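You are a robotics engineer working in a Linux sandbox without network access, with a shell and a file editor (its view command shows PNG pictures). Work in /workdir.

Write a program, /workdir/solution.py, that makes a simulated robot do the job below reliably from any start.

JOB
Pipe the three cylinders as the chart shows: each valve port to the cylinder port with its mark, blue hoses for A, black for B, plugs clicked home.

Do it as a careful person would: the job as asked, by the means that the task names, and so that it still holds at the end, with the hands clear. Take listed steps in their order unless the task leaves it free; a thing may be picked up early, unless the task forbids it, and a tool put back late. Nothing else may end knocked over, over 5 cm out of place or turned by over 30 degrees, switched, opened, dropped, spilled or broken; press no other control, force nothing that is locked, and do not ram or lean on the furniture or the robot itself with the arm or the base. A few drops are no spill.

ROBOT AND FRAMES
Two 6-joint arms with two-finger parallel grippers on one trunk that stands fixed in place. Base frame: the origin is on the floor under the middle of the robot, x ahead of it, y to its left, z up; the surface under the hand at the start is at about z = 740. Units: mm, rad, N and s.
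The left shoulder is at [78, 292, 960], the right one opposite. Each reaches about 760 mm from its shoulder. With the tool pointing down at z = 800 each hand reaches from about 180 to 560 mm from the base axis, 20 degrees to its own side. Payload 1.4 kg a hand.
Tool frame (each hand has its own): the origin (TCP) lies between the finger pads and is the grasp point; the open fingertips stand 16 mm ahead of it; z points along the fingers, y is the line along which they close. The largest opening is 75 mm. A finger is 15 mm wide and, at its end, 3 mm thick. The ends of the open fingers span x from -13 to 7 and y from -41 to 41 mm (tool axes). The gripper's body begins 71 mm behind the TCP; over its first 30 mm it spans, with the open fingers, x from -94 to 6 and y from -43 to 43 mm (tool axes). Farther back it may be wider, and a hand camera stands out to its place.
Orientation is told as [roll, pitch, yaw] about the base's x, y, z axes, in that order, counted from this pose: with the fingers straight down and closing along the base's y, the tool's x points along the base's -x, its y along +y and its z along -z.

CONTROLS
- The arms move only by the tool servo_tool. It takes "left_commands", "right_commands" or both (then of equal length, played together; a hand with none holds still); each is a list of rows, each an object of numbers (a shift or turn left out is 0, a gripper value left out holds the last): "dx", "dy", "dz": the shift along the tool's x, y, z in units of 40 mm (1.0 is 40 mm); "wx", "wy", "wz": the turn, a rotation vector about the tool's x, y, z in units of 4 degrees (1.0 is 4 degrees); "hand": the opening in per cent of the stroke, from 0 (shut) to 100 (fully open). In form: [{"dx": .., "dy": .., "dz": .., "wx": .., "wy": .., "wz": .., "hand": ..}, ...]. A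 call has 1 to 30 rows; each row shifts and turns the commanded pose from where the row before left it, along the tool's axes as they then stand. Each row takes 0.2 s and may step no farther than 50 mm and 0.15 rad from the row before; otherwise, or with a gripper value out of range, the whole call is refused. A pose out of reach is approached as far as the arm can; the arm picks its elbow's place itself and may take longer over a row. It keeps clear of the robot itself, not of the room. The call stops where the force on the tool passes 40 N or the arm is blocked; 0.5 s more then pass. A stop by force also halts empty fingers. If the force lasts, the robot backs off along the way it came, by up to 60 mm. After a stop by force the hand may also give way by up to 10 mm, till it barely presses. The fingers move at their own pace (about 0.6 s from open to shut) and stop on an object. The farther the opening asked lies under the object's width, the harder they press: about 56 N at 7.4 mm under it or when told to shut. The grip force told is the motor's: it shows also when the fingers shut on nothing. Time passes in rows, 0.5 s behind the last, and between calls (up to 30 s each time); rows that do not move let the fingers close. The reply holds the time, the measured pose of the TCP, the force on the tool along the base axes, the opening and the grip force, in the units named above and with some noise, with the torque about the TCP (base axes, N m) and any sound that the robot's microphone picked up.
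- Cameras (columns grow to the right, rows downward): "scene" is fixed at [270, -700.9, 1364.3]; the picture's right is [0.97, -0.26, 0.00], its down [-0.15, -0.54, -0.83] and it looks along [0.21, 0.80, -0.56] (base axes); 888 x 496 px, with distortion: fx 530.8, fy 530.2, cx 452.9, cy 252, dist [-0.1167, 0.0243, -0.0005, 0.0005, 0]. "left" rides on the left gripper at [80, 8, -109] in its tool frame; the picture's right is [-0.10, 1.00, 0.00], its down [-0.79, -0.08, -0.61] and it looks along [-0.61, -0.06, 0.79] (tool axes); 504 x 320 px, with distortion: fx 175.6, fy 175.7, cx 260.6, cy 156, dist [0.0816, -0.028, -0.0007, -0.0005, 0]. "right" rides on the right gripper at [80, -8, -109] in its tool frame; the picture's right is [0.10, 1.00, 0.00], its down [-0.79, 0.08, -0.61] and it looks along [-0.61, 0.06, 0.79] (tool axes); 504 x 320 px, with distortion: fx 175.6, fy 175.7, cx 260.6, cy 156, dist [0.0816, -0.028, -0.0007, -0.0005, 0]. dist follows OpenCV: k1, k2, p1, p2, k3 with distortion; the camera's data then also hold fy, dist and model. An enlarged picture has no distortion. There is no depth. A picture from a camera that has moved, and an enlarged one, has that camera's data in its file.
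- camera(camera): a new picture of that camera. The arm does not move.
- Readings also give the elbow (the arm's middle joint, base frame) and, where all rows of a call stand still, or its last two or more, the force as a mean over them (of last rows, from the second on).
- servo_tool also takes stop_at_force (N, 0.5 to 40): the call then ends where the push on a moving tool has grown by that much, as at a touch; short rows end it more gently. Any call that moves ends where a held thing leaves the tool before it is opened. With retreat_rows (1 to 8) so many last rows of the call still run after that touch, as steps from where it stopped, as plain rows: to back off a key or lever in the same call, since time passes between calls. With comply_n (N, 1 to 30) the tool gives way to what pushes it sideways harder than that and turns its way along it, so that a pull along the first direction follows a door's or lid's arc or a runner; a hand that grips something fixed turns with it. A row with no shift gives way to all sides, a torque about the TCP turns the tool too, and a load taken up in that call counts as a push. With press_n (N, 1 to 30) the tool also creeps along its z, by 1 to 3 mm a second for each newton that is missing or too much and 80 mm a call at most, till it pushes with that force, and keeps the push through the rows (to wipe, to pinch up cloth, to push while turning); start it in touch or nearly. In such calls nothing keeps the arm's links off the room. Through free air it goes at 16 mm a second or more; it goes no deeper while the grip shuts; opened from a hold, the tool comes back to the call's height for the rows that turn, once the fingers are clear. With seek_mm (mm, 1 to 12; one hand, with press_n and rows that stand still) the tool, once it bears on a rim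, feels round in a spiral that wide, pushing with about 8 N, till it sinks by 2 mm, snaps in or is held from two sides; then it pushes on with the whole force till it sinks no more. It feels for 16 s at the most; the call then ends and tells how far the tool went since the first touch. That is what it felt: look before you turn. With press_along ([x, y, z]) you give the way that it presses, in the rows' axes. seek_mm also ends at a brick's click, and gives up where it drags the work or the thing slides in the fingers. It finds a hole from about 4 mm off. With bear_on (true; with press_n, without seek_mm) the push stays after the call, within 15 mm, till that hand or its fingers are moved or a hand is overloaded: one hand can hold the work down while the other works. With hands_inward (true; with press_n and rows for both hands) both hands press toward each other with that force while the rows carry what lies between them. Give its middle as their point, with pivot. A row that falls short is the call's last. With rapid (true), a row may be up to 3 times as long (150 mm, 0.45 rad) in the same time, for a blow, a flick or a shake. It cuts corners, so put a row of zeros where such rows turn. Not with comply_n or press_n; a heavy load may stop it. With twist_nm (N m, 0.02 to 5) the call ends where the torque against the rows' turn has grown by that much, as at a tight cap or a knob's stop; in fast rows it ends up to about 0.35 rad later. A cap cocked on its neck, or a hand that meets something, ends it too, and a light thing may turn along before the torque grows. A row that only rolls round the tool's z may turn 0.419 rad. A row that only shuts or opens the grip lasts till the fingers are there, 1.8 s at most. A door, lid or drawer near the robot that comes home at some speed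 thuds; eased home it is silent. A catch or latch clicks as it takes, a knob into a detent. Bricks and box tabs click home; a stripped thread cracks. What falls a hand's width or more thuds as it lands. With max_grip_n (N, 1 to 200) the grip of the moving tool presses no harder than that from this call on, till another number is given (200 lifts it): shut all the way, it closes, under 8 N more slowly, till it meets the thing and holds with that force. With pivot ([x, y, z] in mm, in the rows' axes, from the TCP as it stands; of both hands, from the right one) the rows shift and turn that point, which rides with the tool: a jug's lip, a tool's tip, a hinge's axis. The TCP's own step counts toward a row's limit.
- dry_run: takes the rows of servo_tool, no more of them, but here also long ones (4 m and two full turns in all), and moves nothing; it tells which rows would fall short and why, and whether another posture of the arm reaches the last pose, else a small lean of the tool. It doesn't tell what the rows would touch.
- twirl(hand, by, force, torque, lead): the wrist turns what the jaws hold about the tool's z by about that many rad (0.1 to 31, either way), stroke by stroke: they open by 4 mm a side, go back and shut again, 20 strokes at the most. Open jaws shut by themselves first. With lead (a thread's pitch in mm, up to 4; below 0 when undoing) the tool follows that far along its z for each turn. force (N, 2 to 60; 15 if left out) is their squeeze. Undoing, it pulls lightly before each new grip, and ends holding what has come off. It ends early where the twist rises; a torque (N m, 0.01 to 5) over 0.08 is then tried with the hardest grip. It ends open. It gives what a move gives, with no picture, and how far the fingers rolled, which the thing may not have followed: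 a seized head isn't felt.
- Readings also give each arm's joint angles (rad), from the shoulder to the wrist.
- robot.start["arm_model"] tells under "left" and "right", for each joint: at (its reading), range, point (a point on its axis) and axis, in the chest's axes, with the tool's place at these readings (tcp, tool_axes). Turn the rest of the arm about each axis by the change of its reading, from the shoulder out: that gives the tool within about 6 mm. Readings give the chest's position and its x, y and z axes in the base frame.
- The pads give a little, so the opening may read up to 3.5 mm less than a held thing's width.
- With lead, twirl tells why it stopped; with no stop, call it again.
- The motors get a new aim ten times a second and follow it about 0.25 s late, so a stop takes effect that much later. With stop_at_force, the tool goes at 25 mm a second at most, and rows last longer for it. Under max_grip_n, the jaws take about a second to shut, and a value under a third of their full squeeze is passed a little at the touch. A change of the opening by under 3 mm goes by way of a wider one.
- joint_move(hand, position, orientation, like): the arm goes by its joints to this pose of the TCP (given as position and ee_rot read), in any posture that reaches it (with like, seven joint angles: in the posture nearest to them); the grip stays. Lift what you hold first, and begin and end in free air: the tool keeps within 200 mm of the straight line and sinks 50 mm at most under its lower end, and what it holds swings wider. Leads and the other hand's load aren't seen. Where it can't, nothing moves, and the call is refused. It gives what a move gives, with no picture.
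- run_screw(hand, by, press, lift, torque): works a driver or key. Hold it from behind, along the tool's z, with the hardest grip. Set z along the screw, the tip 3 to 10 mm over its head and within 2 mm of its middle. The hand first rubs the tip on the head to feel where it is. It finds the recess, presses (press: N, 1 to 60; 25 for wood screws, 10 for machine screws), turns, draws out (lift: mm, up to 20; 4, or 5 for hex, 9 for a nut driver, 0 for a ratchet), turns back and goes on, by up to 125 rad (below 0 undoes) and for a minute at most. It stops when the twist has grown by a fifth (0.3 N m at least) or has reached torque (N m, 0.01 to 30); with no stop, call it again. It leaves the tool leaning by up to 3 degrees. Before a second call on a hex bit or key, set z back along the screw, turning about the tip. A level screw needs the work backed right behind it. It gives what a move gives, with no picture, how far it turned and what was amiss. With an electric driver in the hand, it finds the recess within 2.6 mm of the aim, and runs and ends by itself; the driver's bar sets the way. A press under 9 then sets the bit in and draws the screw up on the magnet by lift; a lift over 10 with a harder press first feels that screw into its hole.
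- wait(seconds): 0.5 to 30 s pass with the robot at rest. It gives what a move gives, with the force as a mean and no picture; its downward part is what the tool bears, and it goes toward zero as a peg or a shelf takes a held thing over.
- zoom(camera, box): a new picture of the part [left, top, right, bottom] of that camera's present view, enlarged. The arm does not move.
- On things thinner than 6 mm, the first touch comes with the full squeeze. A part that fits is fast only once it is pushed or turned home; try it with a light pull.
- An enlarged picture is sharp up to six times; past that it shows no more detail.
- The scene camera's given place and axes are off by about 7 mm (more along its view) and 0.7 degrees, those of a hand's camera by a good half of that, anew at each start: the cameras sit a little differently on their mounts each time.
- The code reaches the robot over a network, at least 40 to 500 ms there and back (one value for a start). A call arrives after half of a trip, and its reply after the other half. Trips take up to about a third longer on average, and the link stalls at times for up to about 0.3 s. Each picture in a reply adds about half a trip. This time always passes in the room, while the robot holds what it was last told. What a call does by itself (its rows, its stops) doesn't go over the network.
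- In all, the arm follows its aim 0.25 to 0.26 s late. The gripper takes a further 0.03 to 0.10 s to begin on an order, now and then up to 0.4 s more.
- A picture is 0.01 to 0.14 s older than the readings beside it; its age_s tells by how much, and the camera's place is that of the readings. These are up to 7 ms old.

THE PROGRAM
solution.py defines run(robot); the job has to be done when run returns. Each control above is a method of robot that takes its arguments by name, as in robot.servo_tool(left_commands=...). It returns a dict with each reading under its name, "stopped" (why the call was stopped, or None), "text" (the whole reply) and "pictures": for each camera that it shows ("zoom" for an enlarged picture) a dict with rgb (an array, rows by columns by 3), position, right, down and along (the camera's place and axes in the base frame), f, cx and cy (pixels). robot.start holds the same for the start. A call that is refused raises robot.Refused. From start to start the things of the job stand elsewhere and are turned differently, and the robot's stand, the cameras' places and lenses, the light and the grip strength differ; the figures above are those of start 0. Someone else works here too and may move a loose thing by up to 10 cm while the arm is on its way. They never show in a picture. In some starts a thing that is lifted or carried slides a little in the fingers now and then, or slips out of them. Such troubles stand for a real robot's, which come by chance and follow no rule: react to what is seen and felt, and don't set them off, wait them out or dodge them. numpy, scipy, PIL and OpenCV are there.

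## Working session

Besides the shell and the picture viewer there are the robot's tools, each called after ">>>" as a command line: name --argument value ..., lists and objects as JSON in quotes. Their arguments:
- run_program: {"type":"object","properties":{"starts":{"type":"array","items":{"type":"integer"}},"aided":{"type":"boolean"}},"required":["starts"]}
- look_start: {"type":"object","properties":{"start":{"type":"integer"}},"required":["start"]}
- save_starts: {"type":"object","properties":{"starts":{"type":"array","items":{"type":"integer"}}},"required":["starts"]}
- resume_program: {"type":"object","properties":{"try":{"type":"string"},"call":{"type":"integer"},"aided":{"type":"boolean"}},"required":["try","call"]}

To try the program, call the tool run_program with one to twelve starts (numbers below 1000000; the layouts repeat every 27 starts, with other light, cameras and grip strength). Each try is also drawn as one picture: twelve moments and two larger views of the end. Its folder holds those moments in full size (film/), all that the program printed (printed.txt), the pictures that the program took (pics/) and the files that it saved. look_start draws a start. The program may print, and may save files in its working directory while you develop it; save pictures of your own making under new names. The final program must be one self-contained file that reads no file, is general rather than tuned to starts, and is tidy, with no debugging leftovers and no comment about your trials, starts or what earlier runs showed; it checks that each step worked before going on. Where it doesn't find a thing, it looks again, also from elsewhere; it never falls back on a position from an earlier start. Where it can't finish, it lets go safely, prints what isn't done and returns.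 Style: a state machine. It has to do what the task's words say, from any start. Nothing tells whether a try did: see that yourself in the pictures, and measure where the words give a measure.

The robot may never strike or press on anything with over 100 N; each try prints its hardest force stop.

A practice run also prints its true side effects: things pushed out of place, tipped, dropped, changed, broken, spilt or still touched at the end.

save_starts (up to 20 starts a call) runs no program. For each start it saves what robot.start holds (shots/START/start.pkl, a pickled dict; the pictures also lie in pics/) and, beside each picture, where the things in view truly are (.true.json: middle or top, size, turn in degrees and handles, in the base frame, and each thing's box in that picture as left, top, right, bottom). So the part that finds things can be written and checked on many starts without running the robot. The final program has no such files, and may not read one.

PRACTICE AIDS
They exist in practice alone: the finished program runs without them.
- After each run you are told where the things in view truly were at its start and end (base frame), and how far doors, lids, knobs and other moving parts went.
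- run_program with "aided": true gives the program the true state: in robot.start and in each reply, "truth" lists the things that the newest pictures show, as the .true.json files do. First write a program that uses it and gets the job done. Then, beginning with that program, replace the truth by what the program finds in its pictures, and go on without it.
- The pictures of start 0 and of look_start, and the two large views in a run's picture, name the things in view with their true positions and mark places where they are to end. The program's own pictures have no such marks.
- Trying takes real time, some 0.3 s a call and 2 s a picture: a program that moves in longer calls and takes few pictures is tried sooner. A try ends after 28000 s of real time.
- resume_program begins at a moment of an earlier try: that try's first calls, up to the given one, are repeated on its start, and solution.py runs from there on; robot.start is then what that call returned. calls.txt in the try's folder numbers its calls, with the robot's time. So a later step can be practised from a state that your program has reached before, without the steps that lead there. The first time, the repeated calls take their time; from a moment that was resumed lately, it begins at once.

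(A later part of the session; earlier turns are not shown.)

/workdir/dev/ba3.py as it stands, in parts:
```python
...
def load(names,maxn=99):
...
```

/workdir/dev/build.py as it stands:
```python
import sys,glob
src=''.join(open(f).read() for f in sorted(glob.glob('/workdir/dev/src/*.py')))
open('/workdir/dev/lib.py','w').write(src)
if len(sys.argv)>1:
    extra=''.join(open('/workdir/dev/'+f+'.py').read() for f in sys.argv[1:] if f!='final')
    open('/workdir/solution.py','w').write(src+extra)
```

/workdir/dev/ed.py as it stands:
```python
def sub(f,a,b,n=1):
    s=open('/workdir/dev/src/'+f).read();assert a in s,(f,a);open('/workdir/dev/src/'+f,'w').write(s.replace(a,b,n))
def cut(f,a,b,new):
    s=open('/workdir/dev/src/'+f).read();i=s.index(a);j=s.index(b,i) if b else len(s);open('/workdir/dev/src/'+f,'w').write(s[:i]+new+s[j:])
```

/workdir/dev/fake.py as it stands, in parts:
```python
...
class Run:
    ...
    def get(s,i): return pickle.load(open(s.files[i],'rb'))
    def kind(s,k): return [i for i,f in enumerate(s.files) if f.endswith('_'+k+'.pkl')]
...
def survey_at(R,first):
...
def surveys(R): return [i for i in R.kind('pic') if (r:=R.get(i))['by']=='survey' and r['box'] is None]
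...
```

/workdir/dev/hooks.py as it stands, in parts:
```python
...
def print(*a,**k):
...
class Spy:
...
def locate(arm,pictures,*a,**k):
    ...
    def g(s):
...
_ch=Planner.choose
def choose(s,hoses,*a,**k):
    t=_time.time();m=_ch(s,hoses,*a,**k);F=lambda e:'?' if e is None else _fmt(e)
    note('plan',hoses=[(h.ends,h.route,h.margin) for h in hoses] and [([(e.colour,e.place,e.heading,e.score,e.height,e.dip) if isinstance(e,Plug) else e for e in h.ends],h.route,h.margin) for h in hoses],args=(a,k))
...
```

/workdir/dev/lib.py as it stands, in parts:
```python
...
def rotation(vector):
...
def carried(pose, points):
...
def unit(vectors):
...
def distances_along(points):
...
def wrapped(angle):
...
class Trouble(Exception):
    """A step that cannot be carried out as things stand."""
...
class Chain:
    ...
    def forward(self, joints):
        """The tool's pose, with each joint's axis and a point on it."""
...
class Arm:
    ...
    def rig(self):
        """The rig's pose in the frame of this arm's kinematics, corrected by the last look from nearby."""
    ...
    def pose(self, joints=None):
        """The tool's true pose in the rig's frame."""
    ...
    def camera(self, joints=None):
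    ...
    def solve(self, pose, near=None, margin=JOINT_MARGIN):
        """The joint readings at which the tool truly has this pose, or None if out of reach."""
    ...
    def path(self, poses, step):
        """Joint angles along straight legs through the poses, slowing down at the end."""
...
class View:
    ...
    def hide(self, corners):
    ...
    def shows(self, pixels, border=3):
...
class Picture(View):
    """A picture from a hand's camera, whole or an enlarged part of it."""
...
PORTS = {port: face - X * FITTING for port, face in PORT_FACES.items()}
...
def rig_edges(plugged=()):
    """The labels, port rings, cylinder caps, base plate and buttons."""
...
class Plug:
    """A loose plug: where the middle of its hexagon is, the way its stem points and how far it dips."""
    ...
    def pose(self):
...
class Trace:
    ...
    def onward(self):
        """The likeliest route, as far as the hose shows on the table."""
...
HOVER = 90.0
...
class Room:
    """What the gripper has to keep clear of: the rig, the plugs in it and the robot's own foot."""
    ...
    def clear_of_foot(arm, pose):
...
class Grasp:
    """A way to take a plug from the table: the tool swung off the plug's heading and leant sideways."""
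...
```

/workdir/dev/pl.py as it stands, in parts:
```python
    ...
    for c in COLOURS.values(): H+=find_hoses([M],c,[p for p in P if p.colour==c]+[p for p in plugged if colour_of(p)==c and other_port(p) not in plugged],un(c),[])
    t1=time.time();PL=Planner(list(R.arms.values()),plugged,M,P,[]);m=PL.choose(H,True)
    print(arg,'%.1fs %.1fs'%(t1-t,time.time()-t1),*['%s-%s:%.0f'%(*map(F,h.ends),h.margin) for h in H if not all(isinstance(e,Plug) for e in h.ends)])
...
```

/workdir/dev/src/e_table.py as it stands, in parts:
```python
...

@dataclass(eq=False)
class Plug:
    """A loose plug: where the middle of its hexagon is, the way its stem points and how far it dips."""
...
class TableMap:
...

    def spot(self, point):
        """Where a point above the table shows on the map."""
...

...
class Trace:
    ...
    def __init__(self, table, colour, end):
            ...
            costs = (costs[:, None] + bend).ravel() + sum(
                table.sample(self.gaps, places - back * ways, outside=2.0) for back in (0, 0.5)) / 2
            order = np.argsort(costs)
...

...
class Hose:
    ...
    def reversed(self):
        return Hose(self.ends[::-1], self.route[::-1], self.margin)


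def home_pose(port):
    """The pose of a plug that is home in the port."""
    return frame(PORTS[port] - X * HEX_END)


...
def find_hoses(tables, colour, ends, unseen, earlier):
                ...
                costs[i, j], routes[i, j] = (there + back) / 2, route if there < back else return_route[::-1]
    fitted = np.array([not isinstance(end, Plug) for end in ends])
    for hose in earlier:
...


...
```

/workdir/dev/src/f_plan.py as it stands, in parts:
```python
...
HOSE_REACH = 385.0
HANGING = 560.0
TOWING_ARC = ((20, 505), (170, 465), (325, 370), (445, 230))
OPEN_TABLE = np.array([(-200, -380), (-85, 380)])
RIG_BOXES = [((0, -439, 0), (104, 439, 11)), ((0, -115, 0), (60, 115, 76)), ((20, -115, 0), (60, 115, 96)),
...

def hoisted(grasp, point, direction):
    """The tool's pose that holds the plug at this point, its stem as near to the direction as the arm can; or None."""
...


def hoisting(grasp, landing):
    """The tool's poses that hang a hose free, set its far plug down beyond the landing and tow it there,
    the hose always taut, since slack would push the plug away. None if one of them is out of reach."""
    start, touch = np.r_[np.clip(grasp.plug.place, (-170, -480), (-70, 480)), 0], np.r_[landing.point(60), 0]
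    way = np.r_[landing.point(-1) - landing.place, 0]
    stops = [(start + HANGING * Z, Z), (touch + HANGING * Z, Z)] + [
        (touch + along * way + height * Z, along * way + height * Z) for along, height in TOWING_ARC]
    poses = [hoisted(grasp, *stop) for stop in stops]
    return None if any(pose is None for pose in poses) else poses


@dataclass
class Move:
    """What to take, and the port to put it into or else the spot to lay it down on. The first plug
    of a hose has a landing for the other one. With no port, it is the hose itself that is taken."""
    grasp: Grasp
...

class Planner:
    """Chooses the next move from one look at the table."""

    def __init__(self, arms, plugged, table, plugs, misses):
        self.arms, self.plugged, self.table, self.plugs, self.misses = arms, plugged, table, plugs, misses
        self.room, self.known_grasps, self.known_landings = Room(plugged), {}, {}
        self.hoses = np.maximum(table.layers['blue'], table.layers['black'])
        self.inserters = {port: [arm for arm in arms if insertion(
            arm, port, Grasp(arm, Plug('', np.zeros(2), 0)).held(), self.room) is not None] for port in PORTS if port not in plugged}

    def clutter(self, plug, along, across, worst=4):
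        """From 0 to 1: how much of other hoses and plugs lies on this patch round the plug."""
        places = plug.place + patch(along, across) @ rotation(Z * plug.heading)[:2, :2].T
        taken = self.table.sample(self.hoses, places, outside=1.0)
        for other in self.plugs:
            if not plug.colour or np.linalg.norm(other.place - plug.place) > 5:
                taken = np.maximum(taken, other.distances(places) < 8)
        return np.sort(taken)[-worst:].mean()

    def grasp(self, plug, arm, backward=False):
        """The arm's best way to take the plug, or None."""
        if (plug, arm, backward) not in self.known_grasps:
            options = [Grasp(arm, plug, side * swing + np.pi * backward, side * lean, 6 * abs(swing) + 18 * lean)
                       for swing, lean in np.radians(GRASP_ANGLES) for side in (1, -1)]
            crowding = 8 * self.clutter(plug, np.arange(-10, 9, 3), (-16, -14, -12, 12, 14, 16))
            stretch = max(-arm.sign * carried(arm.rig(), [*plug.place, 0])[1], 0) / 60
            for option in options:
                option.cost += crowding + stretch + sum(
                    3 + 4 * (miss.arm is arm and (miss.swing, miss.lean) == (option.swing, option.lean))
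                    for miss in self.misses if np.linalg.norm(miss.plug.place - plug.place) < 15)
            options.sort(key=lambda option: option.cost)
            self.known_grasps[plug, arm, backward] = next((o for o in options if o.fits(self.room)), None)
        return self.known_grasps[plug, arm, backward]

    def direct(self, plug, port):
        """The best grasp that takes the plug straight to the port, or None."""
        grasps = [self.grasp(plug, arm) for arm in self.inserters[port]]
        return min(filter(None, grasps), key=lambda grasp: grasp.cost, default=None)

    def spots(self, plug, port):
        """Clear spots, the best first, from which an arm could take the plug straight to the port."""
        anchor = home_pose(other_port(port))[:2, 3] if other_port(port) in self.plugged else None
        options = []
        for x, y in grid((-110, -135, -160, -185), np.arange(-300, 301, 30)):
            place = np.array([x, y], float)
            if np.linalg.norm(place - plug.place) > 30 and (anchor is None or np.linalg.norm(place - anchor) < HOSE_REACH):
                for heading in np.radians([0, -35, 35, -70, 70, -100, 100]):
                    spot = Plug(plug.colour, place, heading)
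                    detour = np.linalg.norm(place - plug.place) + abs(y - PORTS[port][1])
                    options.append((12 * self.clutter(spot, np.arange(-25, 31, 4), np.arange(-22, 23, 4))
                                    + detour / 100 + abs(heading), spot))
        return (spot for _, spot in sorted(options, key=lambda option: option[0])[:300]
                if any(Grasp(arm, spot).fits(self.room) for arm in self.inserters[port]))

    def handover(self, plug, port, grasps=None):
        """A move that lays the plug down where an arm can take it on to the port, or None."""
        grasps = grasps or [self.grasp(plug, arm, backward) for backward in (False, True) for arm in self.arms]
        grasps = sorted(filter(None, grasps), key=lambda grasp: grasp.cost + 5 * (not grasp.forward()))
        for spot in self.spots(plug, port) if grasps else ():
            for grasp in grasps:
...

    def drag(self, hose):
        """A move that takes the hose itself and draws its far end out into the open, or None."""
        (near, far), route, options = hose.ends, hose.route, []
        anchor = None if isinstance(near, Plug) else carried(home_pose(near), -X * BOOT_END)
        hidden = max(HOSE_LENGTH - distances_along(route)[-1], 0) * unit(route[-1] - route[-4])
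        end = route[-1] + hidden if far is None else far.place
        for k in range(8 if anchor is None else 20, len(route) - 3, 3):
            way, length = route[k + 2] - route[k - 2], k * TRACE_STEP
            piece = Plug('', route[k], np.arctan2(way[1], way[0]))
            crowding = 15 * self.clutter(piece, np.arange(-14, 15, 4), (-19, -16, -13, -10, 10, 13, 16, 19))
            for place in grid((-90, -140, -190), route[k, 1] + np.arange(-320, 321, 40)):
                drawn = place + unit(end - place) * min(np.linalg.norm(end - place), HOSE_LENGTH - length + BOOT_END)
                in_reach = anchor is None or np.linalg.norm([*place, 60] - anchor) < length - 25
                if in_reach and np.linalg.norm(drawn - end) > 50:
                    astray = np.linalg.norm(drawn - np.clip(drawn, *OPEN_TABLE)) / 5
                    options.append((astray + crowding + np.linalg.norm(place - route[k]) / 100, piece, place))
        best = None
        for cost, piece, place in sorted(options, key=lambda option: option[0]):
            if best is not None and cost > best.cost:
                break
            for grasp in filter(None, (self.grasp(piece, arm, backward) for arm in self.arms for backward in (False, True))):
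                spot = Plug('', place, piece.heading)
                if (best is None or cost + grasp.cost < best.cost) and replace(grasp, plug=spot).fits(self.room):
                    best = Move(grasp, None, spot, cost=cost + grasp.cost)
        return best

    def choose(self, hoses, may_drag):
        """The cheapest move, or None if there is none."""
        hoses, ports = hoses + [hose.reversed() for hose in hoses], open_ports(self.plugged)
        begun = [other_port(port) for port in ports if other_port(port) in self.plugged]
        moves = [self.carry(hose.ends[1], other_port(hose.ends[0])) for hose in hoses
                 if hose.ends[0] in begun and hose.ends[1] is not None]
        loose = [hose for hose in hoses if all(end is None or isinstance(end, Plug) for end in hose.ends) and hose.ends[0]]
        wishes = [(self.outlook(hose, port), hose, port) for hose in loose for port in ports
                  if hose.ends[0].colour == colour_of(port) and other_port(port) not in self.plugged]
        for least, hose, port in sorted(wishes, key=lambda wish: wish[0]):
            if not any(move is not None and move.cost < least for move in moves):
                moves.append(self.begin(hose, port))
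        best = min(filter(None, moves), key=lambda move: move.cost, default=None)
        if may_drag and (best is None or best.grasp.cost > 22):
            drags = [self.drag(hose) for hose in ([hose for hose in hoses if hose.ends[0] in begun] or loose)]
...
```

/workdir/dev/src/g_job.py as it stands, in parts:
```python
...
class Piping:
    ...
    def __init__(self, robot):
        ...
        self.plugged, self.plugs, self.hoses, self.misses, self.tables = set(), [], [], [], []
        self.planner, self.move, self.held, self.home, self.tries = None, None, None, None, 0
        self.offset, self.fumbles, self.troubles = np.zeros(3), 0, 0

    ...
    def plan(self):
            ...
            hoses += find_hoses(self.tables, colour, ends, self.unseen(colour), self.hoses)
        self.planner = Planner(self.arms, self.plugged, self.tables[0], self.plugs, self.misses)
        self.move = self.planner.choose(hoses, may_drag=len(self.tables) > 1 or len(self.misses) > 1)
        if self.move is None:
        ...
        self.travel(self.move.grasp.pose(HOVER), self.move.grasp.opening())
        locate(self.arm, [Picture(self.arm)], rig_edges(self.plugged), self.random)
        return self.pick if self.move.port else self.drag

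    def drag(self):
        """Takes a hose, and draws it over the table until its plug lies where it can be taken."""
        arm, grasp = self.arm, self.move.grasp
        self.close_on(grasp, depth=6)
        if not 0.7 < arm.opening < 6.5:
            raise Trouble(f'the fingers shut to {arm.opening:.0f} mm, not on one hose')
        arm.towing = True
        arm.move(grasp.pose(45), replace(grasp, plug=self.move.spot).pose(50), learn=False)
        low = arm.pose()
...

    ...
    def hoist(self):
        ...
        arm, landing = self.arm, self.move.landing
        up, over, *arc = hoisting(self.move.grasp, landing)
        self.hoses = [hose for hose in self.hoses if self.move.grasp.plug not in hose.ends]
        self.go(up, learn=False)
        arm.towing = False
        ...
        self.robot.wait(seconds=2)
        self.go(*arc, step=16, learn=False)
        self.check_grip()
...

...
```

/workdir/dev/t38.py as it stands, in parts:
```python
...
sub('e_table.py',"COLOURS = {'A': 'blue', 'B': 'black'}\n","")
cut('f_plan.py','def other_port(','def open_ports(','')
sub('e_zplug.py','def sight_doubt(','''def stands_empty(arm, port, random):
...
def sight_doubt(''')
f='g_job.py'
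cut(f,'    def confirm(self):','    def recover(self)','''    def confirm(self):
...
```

View /workdir/v/a.png

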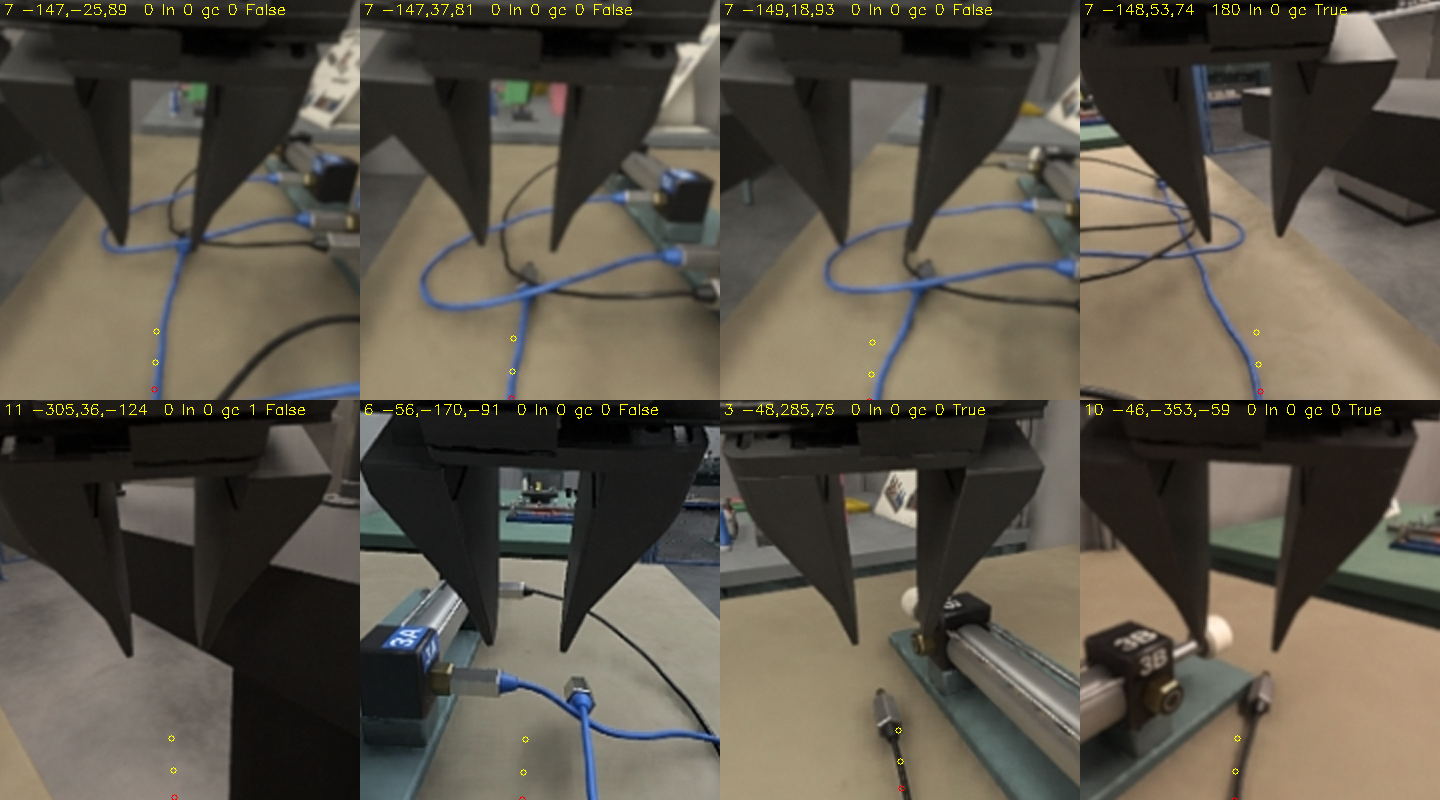

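```bash
cd /workdir/dev; sed -i 's/fitted = np.array(\[not isinstance(end, Plug) for end in ends\])/fitted = np.array([not isinstance(end, Plug) for end in ends], bool)/' src/e_table.py; python3 build.py; P(){ grep "^PLAN [0-9]" ../runs/025_start$1/dev.txt | grep "$2" | sed -n "$3p"; }; P 11 "v1A" 1; P 3 DRAG 1; P 10 v2B 1; P 8 "DRAG" 1; n(){ P $1 $2 $3 | awk '{print $NF}'; }; python3 pl.py 025_start11:$(n 11 v1A 1) 025_start3:$(n 3 DRAG 1) 025_start10:$(n 10 v2B 1) 025_start8:$(n 8 DRAG 1) > /dev/null; sed -n 368,373p ../runs/025_start11/calls.txt; python3 - <<'E'
import sys;sys.path.insert(0,'/workdir/dev')
from fake import *
R=Run('025_start11');M=pickle.load(open(R.dir+'/moves.pkl','rb'));a=R.arms['left']
for m in M:
    if 366<=m['call']<=372: print(m['call'],a.chain.forward(m['q'])[0][:3,3],a.chain.forward(m['aims'][-1])[0][:3,3],np.degrees(m['q']).round())
E
```

```text
PLAN 6s left blu(-144,224,87|0.89) sw 0 ln 0 gc 0.0 -> v1A None c 21 land blu(-115,475,90|0.00) pic 218
PLAN 1s left (-48,285,75|0.00) sw 0 ln 0 gc 0.0 -> DRAG (-190,245,75|0.00) c 1  pic 228
PLAN 28s right bla(-212,-244,-96|0.83) sw 12 ln 0 gc 1.3 -> v2B None c 23 land bla(-90,-399,-87|0.00) pic 468
PLAN 14s right (-190,-168,-107|0.00) sw 180 ln 0 gc 0.0 -> DRAG (-140,-128,-107|0.00) c 1  pic 341
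368 613.5 s servo_tool
369 615.1 s servo_tool
370 616.7 s servo_tool
371 618.4 s servo_tool
372 620.1 s servo_tool
373 621.5 s joint_move
366 [368.3 217.4 778.1] [372.74 216.99 785.04] [ 22.  35. 109.  51. 116. 113.]
367 [368.6 217.5 754.8] [365.08 216.53 749.  ] [ 22.  38. 110.  47. 116. 112.]
368 [368.2 217.6 754.8] [365.32 216.66 746.07] [ 22.  38. 110.  47. 116. 112.]
369 [372.7 215.3 815.1] [376.01 213.04 827.71] [ 22.  30. 107.  58. 116. 112.]
370 [370.2 216.3 843.8] [375.16 213.74 858.62] [ 22.  27. 104.  64. 116. 112.]
371 [384.5 220.4 901.5] [370.63 218.93 920.62] [ 27.  14. 110.  59. 131. 108.]
372 [391.2 220.1 913. ] [370.34 222.13 989.52] [ 29.   8. 117.  47. 137.  99.]
```

View /workdir/v/a.png

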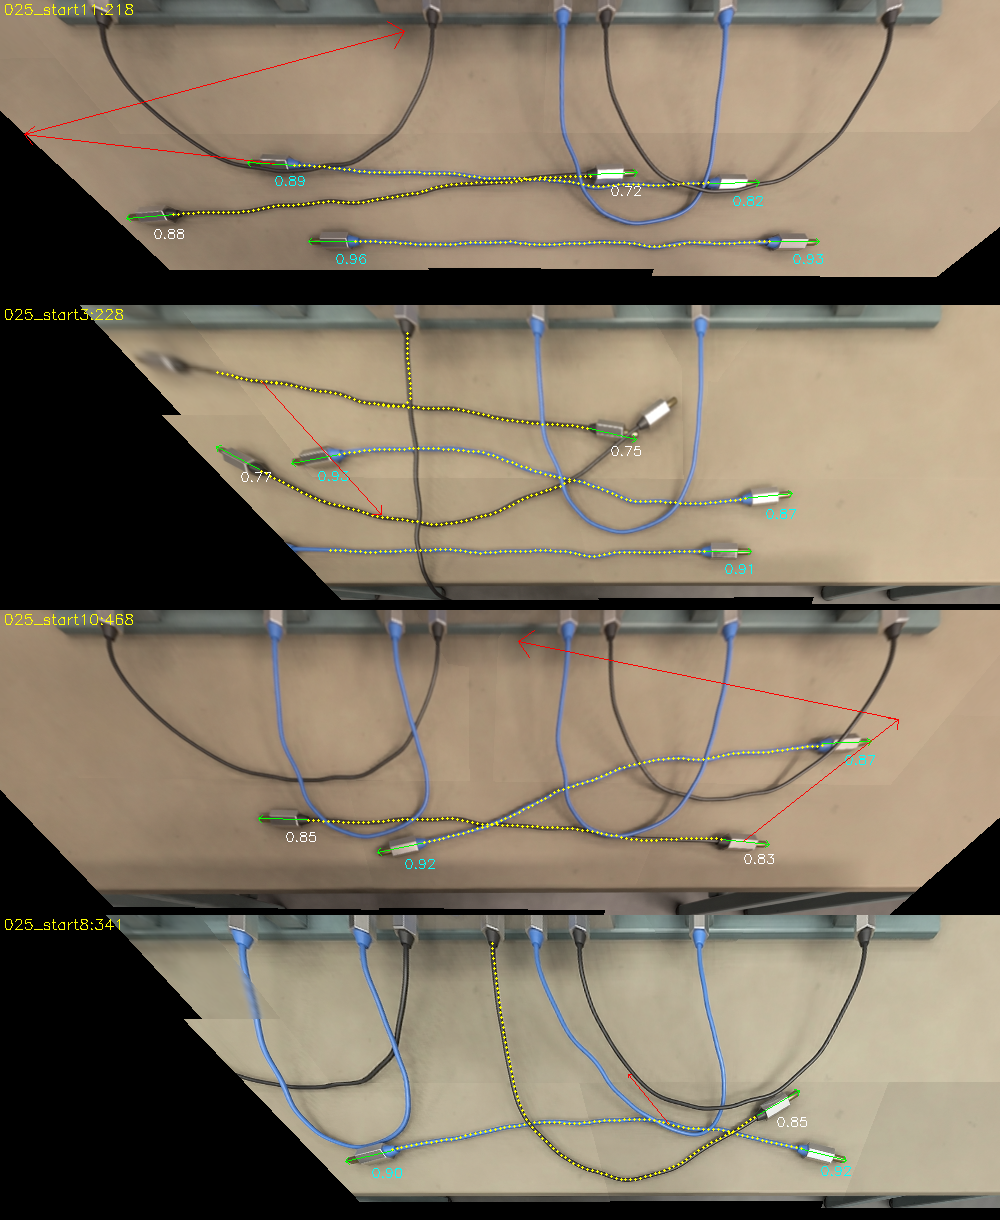

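```bash
cd /workdir/dev; grep -A22 "HOME v1A" ../runs/025_start11/dev.txt | grep -v "loc \|fit count" | sed 's/|[0-9.]*)/)/g' | cut -c1-200 | head -14; grep -B7 -A1 "pick: the right arm was held" ../runs/025_start6/dev.txt | grep "PLAN\|fit"| cut -c1-150; cat > t39.py <<'E'
from fake import *
R=Run('025_start8')
for i in R.kind('pic')[:60]:
    r=R.get(i)
    if r['box'] is None: R.arms[r['side']].calibration.values=r['values']
i=[i for i in R.kind('plan') if i<341][-2];r=R.get(i);print([(h[0],h[2]) for h in r['hoses']])
room=Room(R.get(R.kind('pic')[-1])['plugged'])
for h in r['hoses']:
  for e in h[0]:
    if e and e[0]=='blue':
        p=Plug(*e)
        for a in R.arms.values():
            print(p.place.round(),round(np.degrees(p.heading)),a.side,a.rig()[:2,3].round(),[(int(room.clear_of_foot(a,g.pose())),int(a.solve(g.pose()) is not None),int(a.solve(g.pose(HOVER)) is not None)) for g in (Grasp(a,p,np.radians(s)) for s in (-24,0,24,180))])
E
python3 t39.py | cut -c1-260
```

```text
HOME v1A tries 0 n 7
   fit confirm 249 0.78 [-0.1 -1.6 -0.  -5.5 -0.2 -0.4] 
   count 3 unseen 1 1
PLAN none 1 pic 280
   links blu(-221,165,89)-blu(-224,-294,-91):69 v1A-?:0 bla(-196,355,93)-?:0
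   count 5 unseen 0 0
PLAN 0s left blu(-132,-92,-91) sw 0 ln 0 gc 1.4 -> c1A None c 1  pic 295
   links blu(-221,165,89)-blu(-224,-294,-91):69 blu(-132,-92,-91)-v1A:69 bla(-196,355,93)-bla(-17,44,156):40
PLAN 2s right bla(-220,386,120|0.81) sw 12 ln -22 gc 13.1 -> c1B bla(-135,300,35|0.00) c 23  pic 252
   fit pick 254 0.56 [ 6.6  3.5  4.  -1.6 -3.4 -1.2] bla(-220,386,120|0.81)
[([('blue', array([-220.57,  127.33]), np.float64(1.8237618979620134), np.float32(0.8982586), 8.0, 0.0), ('blue', array([-220.4 , -322.13]), np.float64(-1.8336523192471255), np.float32(0.89661163), 8.0, 0.0)], 40.0), ([('black', array([-167.49, -277.72]), np.f
[-221.  127.] 104 left [521. -51.] [(1, 0, 0), (1, 0, 0), (1, 0, 0), (1, 1, 1)]
[-221.  127.] 104 right [520. -54.] [(1, 1, 1), (1, 1, 1), (1, 1, 1), (1, 0, 0)]
[-220. -322.] -105 left [521. -51.] [(1, 0, 0), (1, 0, 0), (1, 0, 0), (1, 0, 0)]
[-220. -322.] -105 right [520. -54.] [(1, 0, 0), (1, 1, 1), (1, 1, 1), (1, 1, 1)]
```

```bash
cd /workdir/dev; cat > t40.py <<'E'
from ed import *
f='f_plan.py'
cut(f,'def hoisting(','@dataclass\nclass Move','''def hoisting(grasp, landing):
    """The tool's poses that draw a hose out until it hangs free beyond the landing, and those that then tow
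    its far plug there, the hose taut, since slack would push the plug away. None if one is out of reach."""
    start, top = np.r_[grasp.plug.place, 0], np.r_[landing.point(TOWING), 0]
    way = np.r_[landing.point(-1) - landing.place, 0]
    if np.cos(grasp.plug.heading - landing.heading) > 0.3:
        first = (start + top) / 2 - 40 * way + 190 * Z, 0.5 * Z - way
    else:
        first = np.clip(start, (-170, -480, 0), (-70, 480, 0)) + HANGING * Z, Z
    stops = [first, (top + HANGING * Z, Z)] + [(top + s * way + z * Z, s * way + z * Z) for s, z in TOWING_ARC]
    poses = [hoisted(grasp, *stop) for stop in stops]
    return None if any(pose is None for pose in poses) else (poses[:2], poses[2:])


''')
sub(f,'HANGING = 560.0\nTOWING_ARC = ((20, 505), (170, 465), (325, 370), (445, 230))\n',
 'HANGING = 520.0\nTOWING = 110.0\nTOWING_ARC = ((15, 485), (120, 465), (260, 415), (400, 315), (520, 170))\nAWKWARD = 22.0\n')
cut(f,'class Planner:','    def grasp(self','''class Planner:
    """Chooses the next move from one look at the table."""

    def __init__(self, arms, plugged, table, plugs, hoses, misses):
        self.arms, self.plugged, self.table, self.plugs, self.misses = arms, plugged, table, plugs, misses
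        self.room, self.hoses = Room(plugged), hoses
        self.grasp, self.landings, self.takers = (lru_cache(None)(f) for f in (self.grasp, self.landings, self.takers))
        self.loops = [Trace(table, colour_of(port), port).to(other_port(port))[1]
                      for port in plugged if port[0] == 'valve' and other_port(port) in plugged]
        self.hose_layer = np.maximum(table.layers['blue'], table.layers['black'])
        self.crowd = cv2.GaussianBlur(np.maximum(self.hose_layer, (1 - table.layers['table']) ** 4), (0, 0), 18)

    def crowding(self, place):
        """What it costs to leave a plug here, among other things or away from the open table."""
        return 70 * self.table.sample(self.crowd, place[None])[0] + np.linalg.norm(place - np.clip(place, *OPEN_TABLE)) / 5

    def clutter(self, plug):
        """What it costs that other plugs or hoses lie where the fingers come down, or would be pinched too."""
        axes = rotation(Z * plug.heading)[:2, :2]
        places = plug.place + patch(np.arange(-10, 9, 3), (-16, -14, -12, 12, 14, 16)) @ axes.T
        taken = self.table.sample(self.hose_layer, places, outside=1.0)
        for other in self.plugs:
            if np.linalg.norm(other.place - plug.place) > 5:
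                taken = np.maximum(taken, other.distances(places) < 8)
        foreign = [hose.route for hose in self.hoses if not hose.holds(plug)] + self.loops
        gaps = [np.linalg.norm(np.maximum(np.abs((route - plug.place) @ axes + [3, 0]) - [10, 0], 0), axis=1).min()
                for route in foreign]
        return 8 * np.sort(taken)[-4:].mean() + np.interp(min(gaps, default=99), (9, 15), (AWKWARD + 4, 0))

''')
cut(f,'    def grasp(self','    def drag(self','''    def grasp(self, plug, arm, backward=False):
        """The arm's best way to take the plug, or None."""
        stretch = max(-arm.sign * carried(arm.rig(), [*plug.place, 0])[1], 0) / 60
        base = self.clutter(plug) + stretch
        options = [Grasp(arm, plug, side * swing + np.pi * backward, side * lean, base + 6 * abs(swing) + 18 * lean)
                   for swing, lean in np.radians(GRASP_ANGLES) for side in (1, -1)]
        for option in options:
            option.cost += sum(3 + 4 * (miss.arm is arm and (miss.swing, miss.lean) == (option.swing, option.lean))
                               for miss in self.misses if np.linalg.norm(miss.plug.place - plug.place) < 15)
        return next((o for o in sorted(options, key=lambda option: option.cost) if o.fits(self.room)), None)

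    def takers(self, port):
        """The arms that can put a plug into the port and, if it is a hose's first, lay the hose out before that."""
        middle = Plug(colour_of(port), np.array([-130, PORTS[port][1]]), 0)
        return [arm for arm in self.arms if insertion(arm, port, Grasp(arm, middle).held(), self.room) is not None and (
            other_port(port) in self.plugged or any(hoisting(Grasp(arm, middle), spot) for spot in landing_spots(port)[:2]))]

    def landings(self, port):
        """Spots for the far plug of a hose that begins at this port, each with its cost; the best first."""
        options, far_port = [], other_port(port)
        for rank, spot in enumerate(landing_spots(port)):
            grasps = (Grasp(arm, replace(spot, heading=spot.heading + turn)) for arm in self.arms for turn in (-0.2, 0.2))
            handy = sum(grasp.fits(self.room) and insertion(grasp.arm, far_port, grasp.held(), self.room) is not None
                        for grasp in grasps)
            alike = sum(likeness(spot, plug) for plug in self.plugs)
            options.append((self.crowding(spot.place) + 4 * max(2 - handy, 0) + 5 * alike + rank / 2, spot))
        return sorted(options, key=lambda option: option[0])

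    def spots(self, plug, port):
        """Clear spots, the best first, from which an arm could take the plug straight to the port."""
        anchor = home_pose(other_port(port))[:2, 3] if other_port(port) in self.plugged else None
        options = []
        for place in grid((-110.0, -135, -160, -185), np.arange(-360, 361, 30)):
            detour = np.linalg.norm(place - plug.place)
            if detour > 30 and (anchor is None or np.linalg.norm(place - anchor) < HOSE_REACH):
                cost = self.crowding(place) + detour / 80 + abs(place[1] - PORTS[port][1]) / 200
                options += [(cost + abs(heading) / 2 + abs(wrapped(heading - plug.heading)), Plug(plug.colour, place, heading))
                            for heading in np.radians([0, -35, 35, -70, 70, -100, 100])]
        return (spot for _, spot in sorted(options, key=lambda option: option[0])[:250]
                if any(Grasp(arm, spot).fits(self.room) for arm in self.takers(port)))

    def handover(self, plug, port, grasps=None):
        """A move that lays the plug down where an arm can take it on to the port, or None."""
        grasps = grasps or [self.grasp(plug, arm, backward) for backward in (False, True) for arm in self.arms]
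        grasps = sorted(filter(None, grasps), key=lambda grasp: grasp.cost + 5 * (not grasp.forward()))
        for spot in self.spots(plug, port) if grasps else ():
            for grasp in grasps:
                if grasp.at(spot).fits(self.room):
                    return Move(grasp, port, spot, cost=HANDOVER + grasp.cost)
        return None

    def direct(self, plug, port):
        """The best move that takes the plug straight to the port, or None."""
        for grasp in sorted(filter(None, (self.grasp(plug, arm) for arm in self.takers(port))), key=lambda g: g.cost):
            if other_port(port) in self.plugged:
                return Move(grasp, port, cost=grasp.cost)
            for cost, spot in self.landings(port):
                if hoisting(grasp, spot) is not None:
                    doubling = 4 * (1 - np.cos(plug.heading - spot.heading))
                    return Move(grasp, port, landing=spot, cost=grasp.cost + doubling + cost - self.landings(port)[0][0])
        return None

    def outlook(self, hose, port):
        """What it costs, beyond the move itself, to begin this hose at this port. Hoses on top of others go first,
        then those that could be pushed off the table, then those that plugs in the ports would hide."""
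        own, burden = self.table.sample(colour_of(port), hose.route), 0
        for other in self.hoses:
            crossing = np.linalg.norm(hose.route[:, None] - other.route, axis=2).min(1) < 3.5
            burden += not other.holds(hose.ends[0]) and (own[crossing] < 0.35).any()
        depths = [end.place[0] for end in hose.ends if end is not None]
        urgency = max(ramp(-min(depths), 180, 230), 0.8 * ramp(max(depths), -90, -30))
        hidden = sum(other not in hose.ends and other.place[0] > -85 and abs(other.place[1] - PORTS[end][1]) < 90
                     for other in self.plugs for end in (port, other_port(port)))
        return self.landings(port)[0][0] + 14 * burden + 10 * (1 - urgency) + 2 * hidden

''')
cut(f,'    def drag(self',None,'''    def drag(self, hose):
        """A move that takes the hose itself and draws its far end out into the open, or None."""
        (near, far), route, options = hose.ends, hose.route, []
        anchor = None if isinstance(near, Plug) else carried(home_pose(near), -X * BOOT_END)
        hidden = max(HOSE_LENGTH - distances_along(route)[-1], 0) * unit(route[-1] - route[-4])
        end = route[-1] + hidden if far is None else far.place
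        for k in range(8 if anchor is None else 20, len(route) - 3, 3):
            way, length = route[k + 2] - route[k - 2], k * TRACE_STEP
            piece = Plug(near.colour if anchor is None else colour_of(near), route[k], np.arctan2(way[1], way[0]))
            if route[k, 0] < self.table.front + 15 or self.table.sample(piece.colour, route[k - 1:k + 2]).mean() < 0.4:
                continue
            for place in grid((-90, -140, -190), route[k, 1] + np.arange(-320, 321, 40)):
                drawn = place + unit(end - place) * min(np.linalg.norm(end - place), HOSE_LENGTH - length + BOOT_END)
                in_reach = anchor is None or np.linalg.norm([*place, 60] - anchor) < length - 25
                if in_reach and np.linalg.norm(drawn - end) > 50:
                    options.append((self.crowding(drawn) + np.linalg.norm(place - route[k]) / 60, piece, place))
        best = None
        for cost, piece, place in sorted(options, key=lambda option: option[0])[:400]:
            spot = replace(piece, place=place)
            for grasp in (self.grasp(piece, arm, backward) for arm in self.arms for backward in (False, True)
                          if best is None or cost + self.clutter(piece) < best.cost):
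                if grasp and (best is None or cost + grasp.cost < best.cost) and replace(grasp, plug=spot).fits(self.room):
                    best = Move(grasp, None, spot, cost=cost + grasp.cost)
        return best

    def choose(self, may_drag):
        """The cheapest move, or None if there is none."""
        hoses, ports = self.hoses + [hose.reversed() for hose in self.hoses], open_ports(self.plugged)
        begun = [hose for hose in hoses if hose.ends[0] in [other_port(port) for port in ports]]
        loose = [hose for hose in hoses if isinstance(hose.ends[0], Plug) and not isinstance(hose.ends[1], tuple)]
        loose = [(hose, port) for hose in loose for port in ports
                 if hose.ends[0].colour == colour_of(port) and other_port(port) not in self.plugged and self.takers(port)]
        wishes = [(0, hose.ends[1], other_port(hose.ends[0])) for hose in begun if hose.ends[1] is not None]
        wishes += [(self.outlook(hose, port), hose.ends[0], port) for hose, port in loose]
        best = Move(None, None, cost=np.inf)
        for manner, least in ((self.direct, 0), (self.handover, HANDOVER)):
            for cost, plug, port in sorted(wishes, key=lambda wish: wish[0]):
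                move = manner(plug, port) if cost + least + self.clutter(plug) < best.cost else None
                if move is not None and cost + move.cost < best.cost:
                    best = replace(move, cost=cost + move.cost)
        if may_drag if best.grasp is None else best.grasp.cost > AWKWARD:
            drags = filter(None, map(self.drag, begun or {hose for hose, _ in loose}))
            best = min(drags, key=lambda move: move.cost, default=best)
        return best if best.grasp else None


''')
sub(f,'AWKWARD = 22.0\n','HANDOVER = 10.0\nAWKWARD = 22.0\n')
sub(f,'OPEN_TABLE = np.array([(-200, -380), (-85, 380)])','OPEN_TABLE = np.array([(-200, -480), (-85, 480)])')
sub(f,'def hoisted(','''def landing_spots(port):
    """Where the far plug of a hose that begins at this port may lie: towards its other port, so that
    the hose need not cross itself."""
    side = np.sign(PORTS[other_port(port)][1] - PORTS[port][1])
    return [Plug(colour_of(port), np.array([x, PORTS[port][1] + side * span]), side * np.pi / 2)
            for x, span in ((-105, 365), (-125, 330), (-130, 365), (-90, 330), (-160, 365), (-160, 330))]


def hoisted(''')
f='e_table.py'
sub(f,'''        return Hose(self.ends[::-1], self.route[::-1], self.margin)
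''','''        return Hose(self.ends[::-1], self.route[::-1], self.margin)

    def holds(self, thing):
        """Whether this plug, or piece of hose, is part of the hose."""
        return (any(likeness(thing, end) > 0.95 for end in self.ends)
                or (self.route == thing.place).all(1).any())
''')
sub(f,'table.sample(self.gaps, places - back * ways, outside=2.0)','table.sample(self.gaps, np.maximum(places - back * ways, table.low), outside=2.0)')
f='g_job.py'
sub(f,'self.tables[0], self.plugs, self.misses)','self.tables[0], self.plugs, hoses, self.misses)')
sub(f,'choose(hoses, may_drag=len(self.tables) > 1 or len(self.misses) > 1)','choose(may_drag=len(self.tables) > 1)')
sub(f,'up, over, *arc = hoisting(self.move.grasp, landing)','rise, arc = hoisting(self.move.grasp, landing)')
cut(f,'        self.go(up, learn=False)','        self.go(*arc','''        self.go(*rise, learn=False)
        arm.towing = False
''')
sub(f,'''        locate(self.arm, [Picture(self.arm)], rig_edges(self.plugged), self.random)
        return self.pick''','''        self.overview = Picture(self.arm)
        locate(self.arm, [self.overview], rig_edges(self.plugged), self.random)
        return self.pick''')
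sub(f,'self.planner, self.move, self.held, self.home, self.tries = None, None, None, None, 0','self.planner, self.move, self.overview, self.held, self.home, self.tries = None, None, None, None, None, 0')
cut(f,'        arm, grasp = self.arm, self.move.grasp\n        self.close_on(grasp, depth=6)','        arm.towing = True\n        arm.move(grasp.pose(45)','''        arm, piece = self.arm, self.move.grasp.plug
        table = TableMap([(self.overview, arm.camera(self.overview.joints))], (-330, -560), (20, 560))
        grasp = replace(self.move.grasp, plug=table.centred(piece))
        if not grasp.fits(self.planner.room):
            raise Trouble('there is no room to take the hose')
        self.close_on(grasp, depth=4)
        if arm.opening > 6.5:
            raise Trouble(f'the fingers shut to {arm.opening:.0f} mm, not on one hose')
''')
sub('e_table.py','    def spot(self, point):','''    def centred(self, piece):
        """A piece of hose, shifted sideways to where its hose shows."""
        shifts, across = np.arange(-30, 31), np.array([-np.sin(piece.heading), np.cos(piece.heading)])
        places = np.array([piece.point(along) for along in range(-9, 10, 3)]) + shifts[:, None, None] * across
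        shares = np.convolve(self.sample(piece.colour, places).mean(1), np.ones(5) / 5, 'same')
        return replace(piece, place=piece.place + shifts[(shares - np.abs(shifts) / 120).argmax()] * across)

    def spot(self, point):''')
E
python3 t40.py; python3 build.py; sed -i 's/PL=Planner(list(R.arms.values()),plugged,M,P,\[\]);m=PL.choose(H,True)/PL=Planner(list(R.arms.values()),plugged,M,P,H,[]);m=PL.choose(True)/' pl.py; sed -i 's/^def choose(s,hoses,\*a,\*\*k):/def choose(s,*a,**k):/; s/t=_time.time();m=_ch(s,hoses,\*a,\*\*k);/t=_time.time();hoses=s.hoses;m=_ch(s,*a,**k);/' hooks.py; python3 pl.py 025_start11:218 025_start3:228 025_start10:468 025_start8:341 025_start6:40 025_start7:40 024_start9:40 025_start11:40 | cut -c1-150
```

```text
025_start11:218 3.7s 6.5s
  -> left blu(-222,164,90) v1A None blu(-125,425,90) c 6
025_start3:228 3.5s 2.2s blu(-227,-225,-90)-?:0 bla(-135,259,63)-?:0 bla(-109,-111,-103)-?:0 v1B-?:0
  -> left bla(-57,238,85) None bla(-190,118,85) None c 31
025_start10:468 1.9s 10.1s
  -> right blu(-217,95,102) v2A blu(-135,30,35) None c 14
025_start8:341 2.4s 6.7s bla(-170,-277,-60)-v2B:40
  -> right blu(-219,-321,-104) v2A blu(-135,30,-100) None c 36
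025_start6:40 7.7s 16.1s bla(-35,247,92)-?:0
  -> right blu(-221,-192,-92) v3A None blu(-105,-422,-90) c 3
025_start7:40 6.5s 14.6s bla(-85,267,86)-?:0
  -> left bla(-203,232,86) v1B None bla(-105,422,90) c 6
024_start9:40 7.7s 14.3s bla(-46,269,89)-?:0
  -> right blu(-56,-280,-90) v3A None blu(-105,-422,-90) c 6
025_start11:40 7.2s 15.8s bla(-54,246,93)-?:0
  -> right blu(-224,-297,-91) v3A None blu(-105,-422,-90) c 2
```

```bash
cd /workdir/dev; cat > t41.py <<'E'
from fake import *
import cProfile,pstats
R=Run('025_start3')
for s in [s for s in surveys(R) if 130<s<229][:3]:
    M=survey_at(R,s);T=Trace(M,'black',('valve','1B'));r=T.onward();print(s,M.front,r[-1].round(),len(r));
    pts=np.array([[x,y] for x in range(-20,-330,-20) for y in range(20,100)]).reshape(-1,80,2);print(M.sample(T.gaps,pts).min(1).round(1))
print(M.sample(T.gaps,r)[::4].round(1))
E
python3 t41.py; python3 -m cProfile -s cumtime pl.py 025_start7:40 | grep "lib.py" | head -24 | awk '{print $1,$4,$6}' | tr '\n' ';'
```

```text
144 -259.0 [-34. 364.] 76
[0.6 1.5 1.7 0.9 1.7 1.1 1.  2.  2.  0.1 2.  0.8 0.4 0.4 0.4 0.4]
167 -261.0 [-54. 258.] 49
[0.2 0.9 1.3 0.6 1.2 1.  1.4 1.1 1.1 0.1 1.4 0.8 0.4 0.4 0.4 0.4]
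186 -259.0 [-34. 364.] 76
[0.6 1.7 1.3 0.9 1.4 1.2 1.2 2.  2.  0.1 1.9 0.7 0.4 0.4 0.4 0.4]
[-0.   1.1  1.2  1.6  0.3  0.7  0.4  0.7  0.3  0.5  0.5  0.3  0.5  0.3  0.3  0.4  0.2  2.   2. ]
1 15.170 lib.py:1388(choose);1243 13.060 lib.py:220(solve);1252 12.126 lib.py:158(backward);8 11.470 lib.py:1299(takers);19 11.059 lib.py:1234(hoisting);133 11.049 lib.py:1223(hoisted);30 10.894 lib.py:1303(<genexpr>);245 10.421 lib.py:1231(<genexpr>);19267 7.827 lib.py:133(jacobian);20793 5.155 lib.py:123(forward);2 4.837 lib.py:947(find_hoses);9 4.518 lib.py:855(__init__);328 3.669 lib.py:1149(admits);36 3.357 lib.py:1350(outlook);8 3.284 lib.py:1305(landings);240 3.264 lib.py:1310(<genexpr>);870 2.846 lib.py:1152(<genexpr>);199 2.461 lib.py:1193(fits);153788 2.063 lib.py:21(rotation);3097 1.905 lib.py:786(sample);2700 1.765 lib.py:866(<genexpr>);19265 1.636 lib.py:57(twist_between);114 1.418 lib.py:1197(insertion);1 1.328 lib.py:1(<module>);
```

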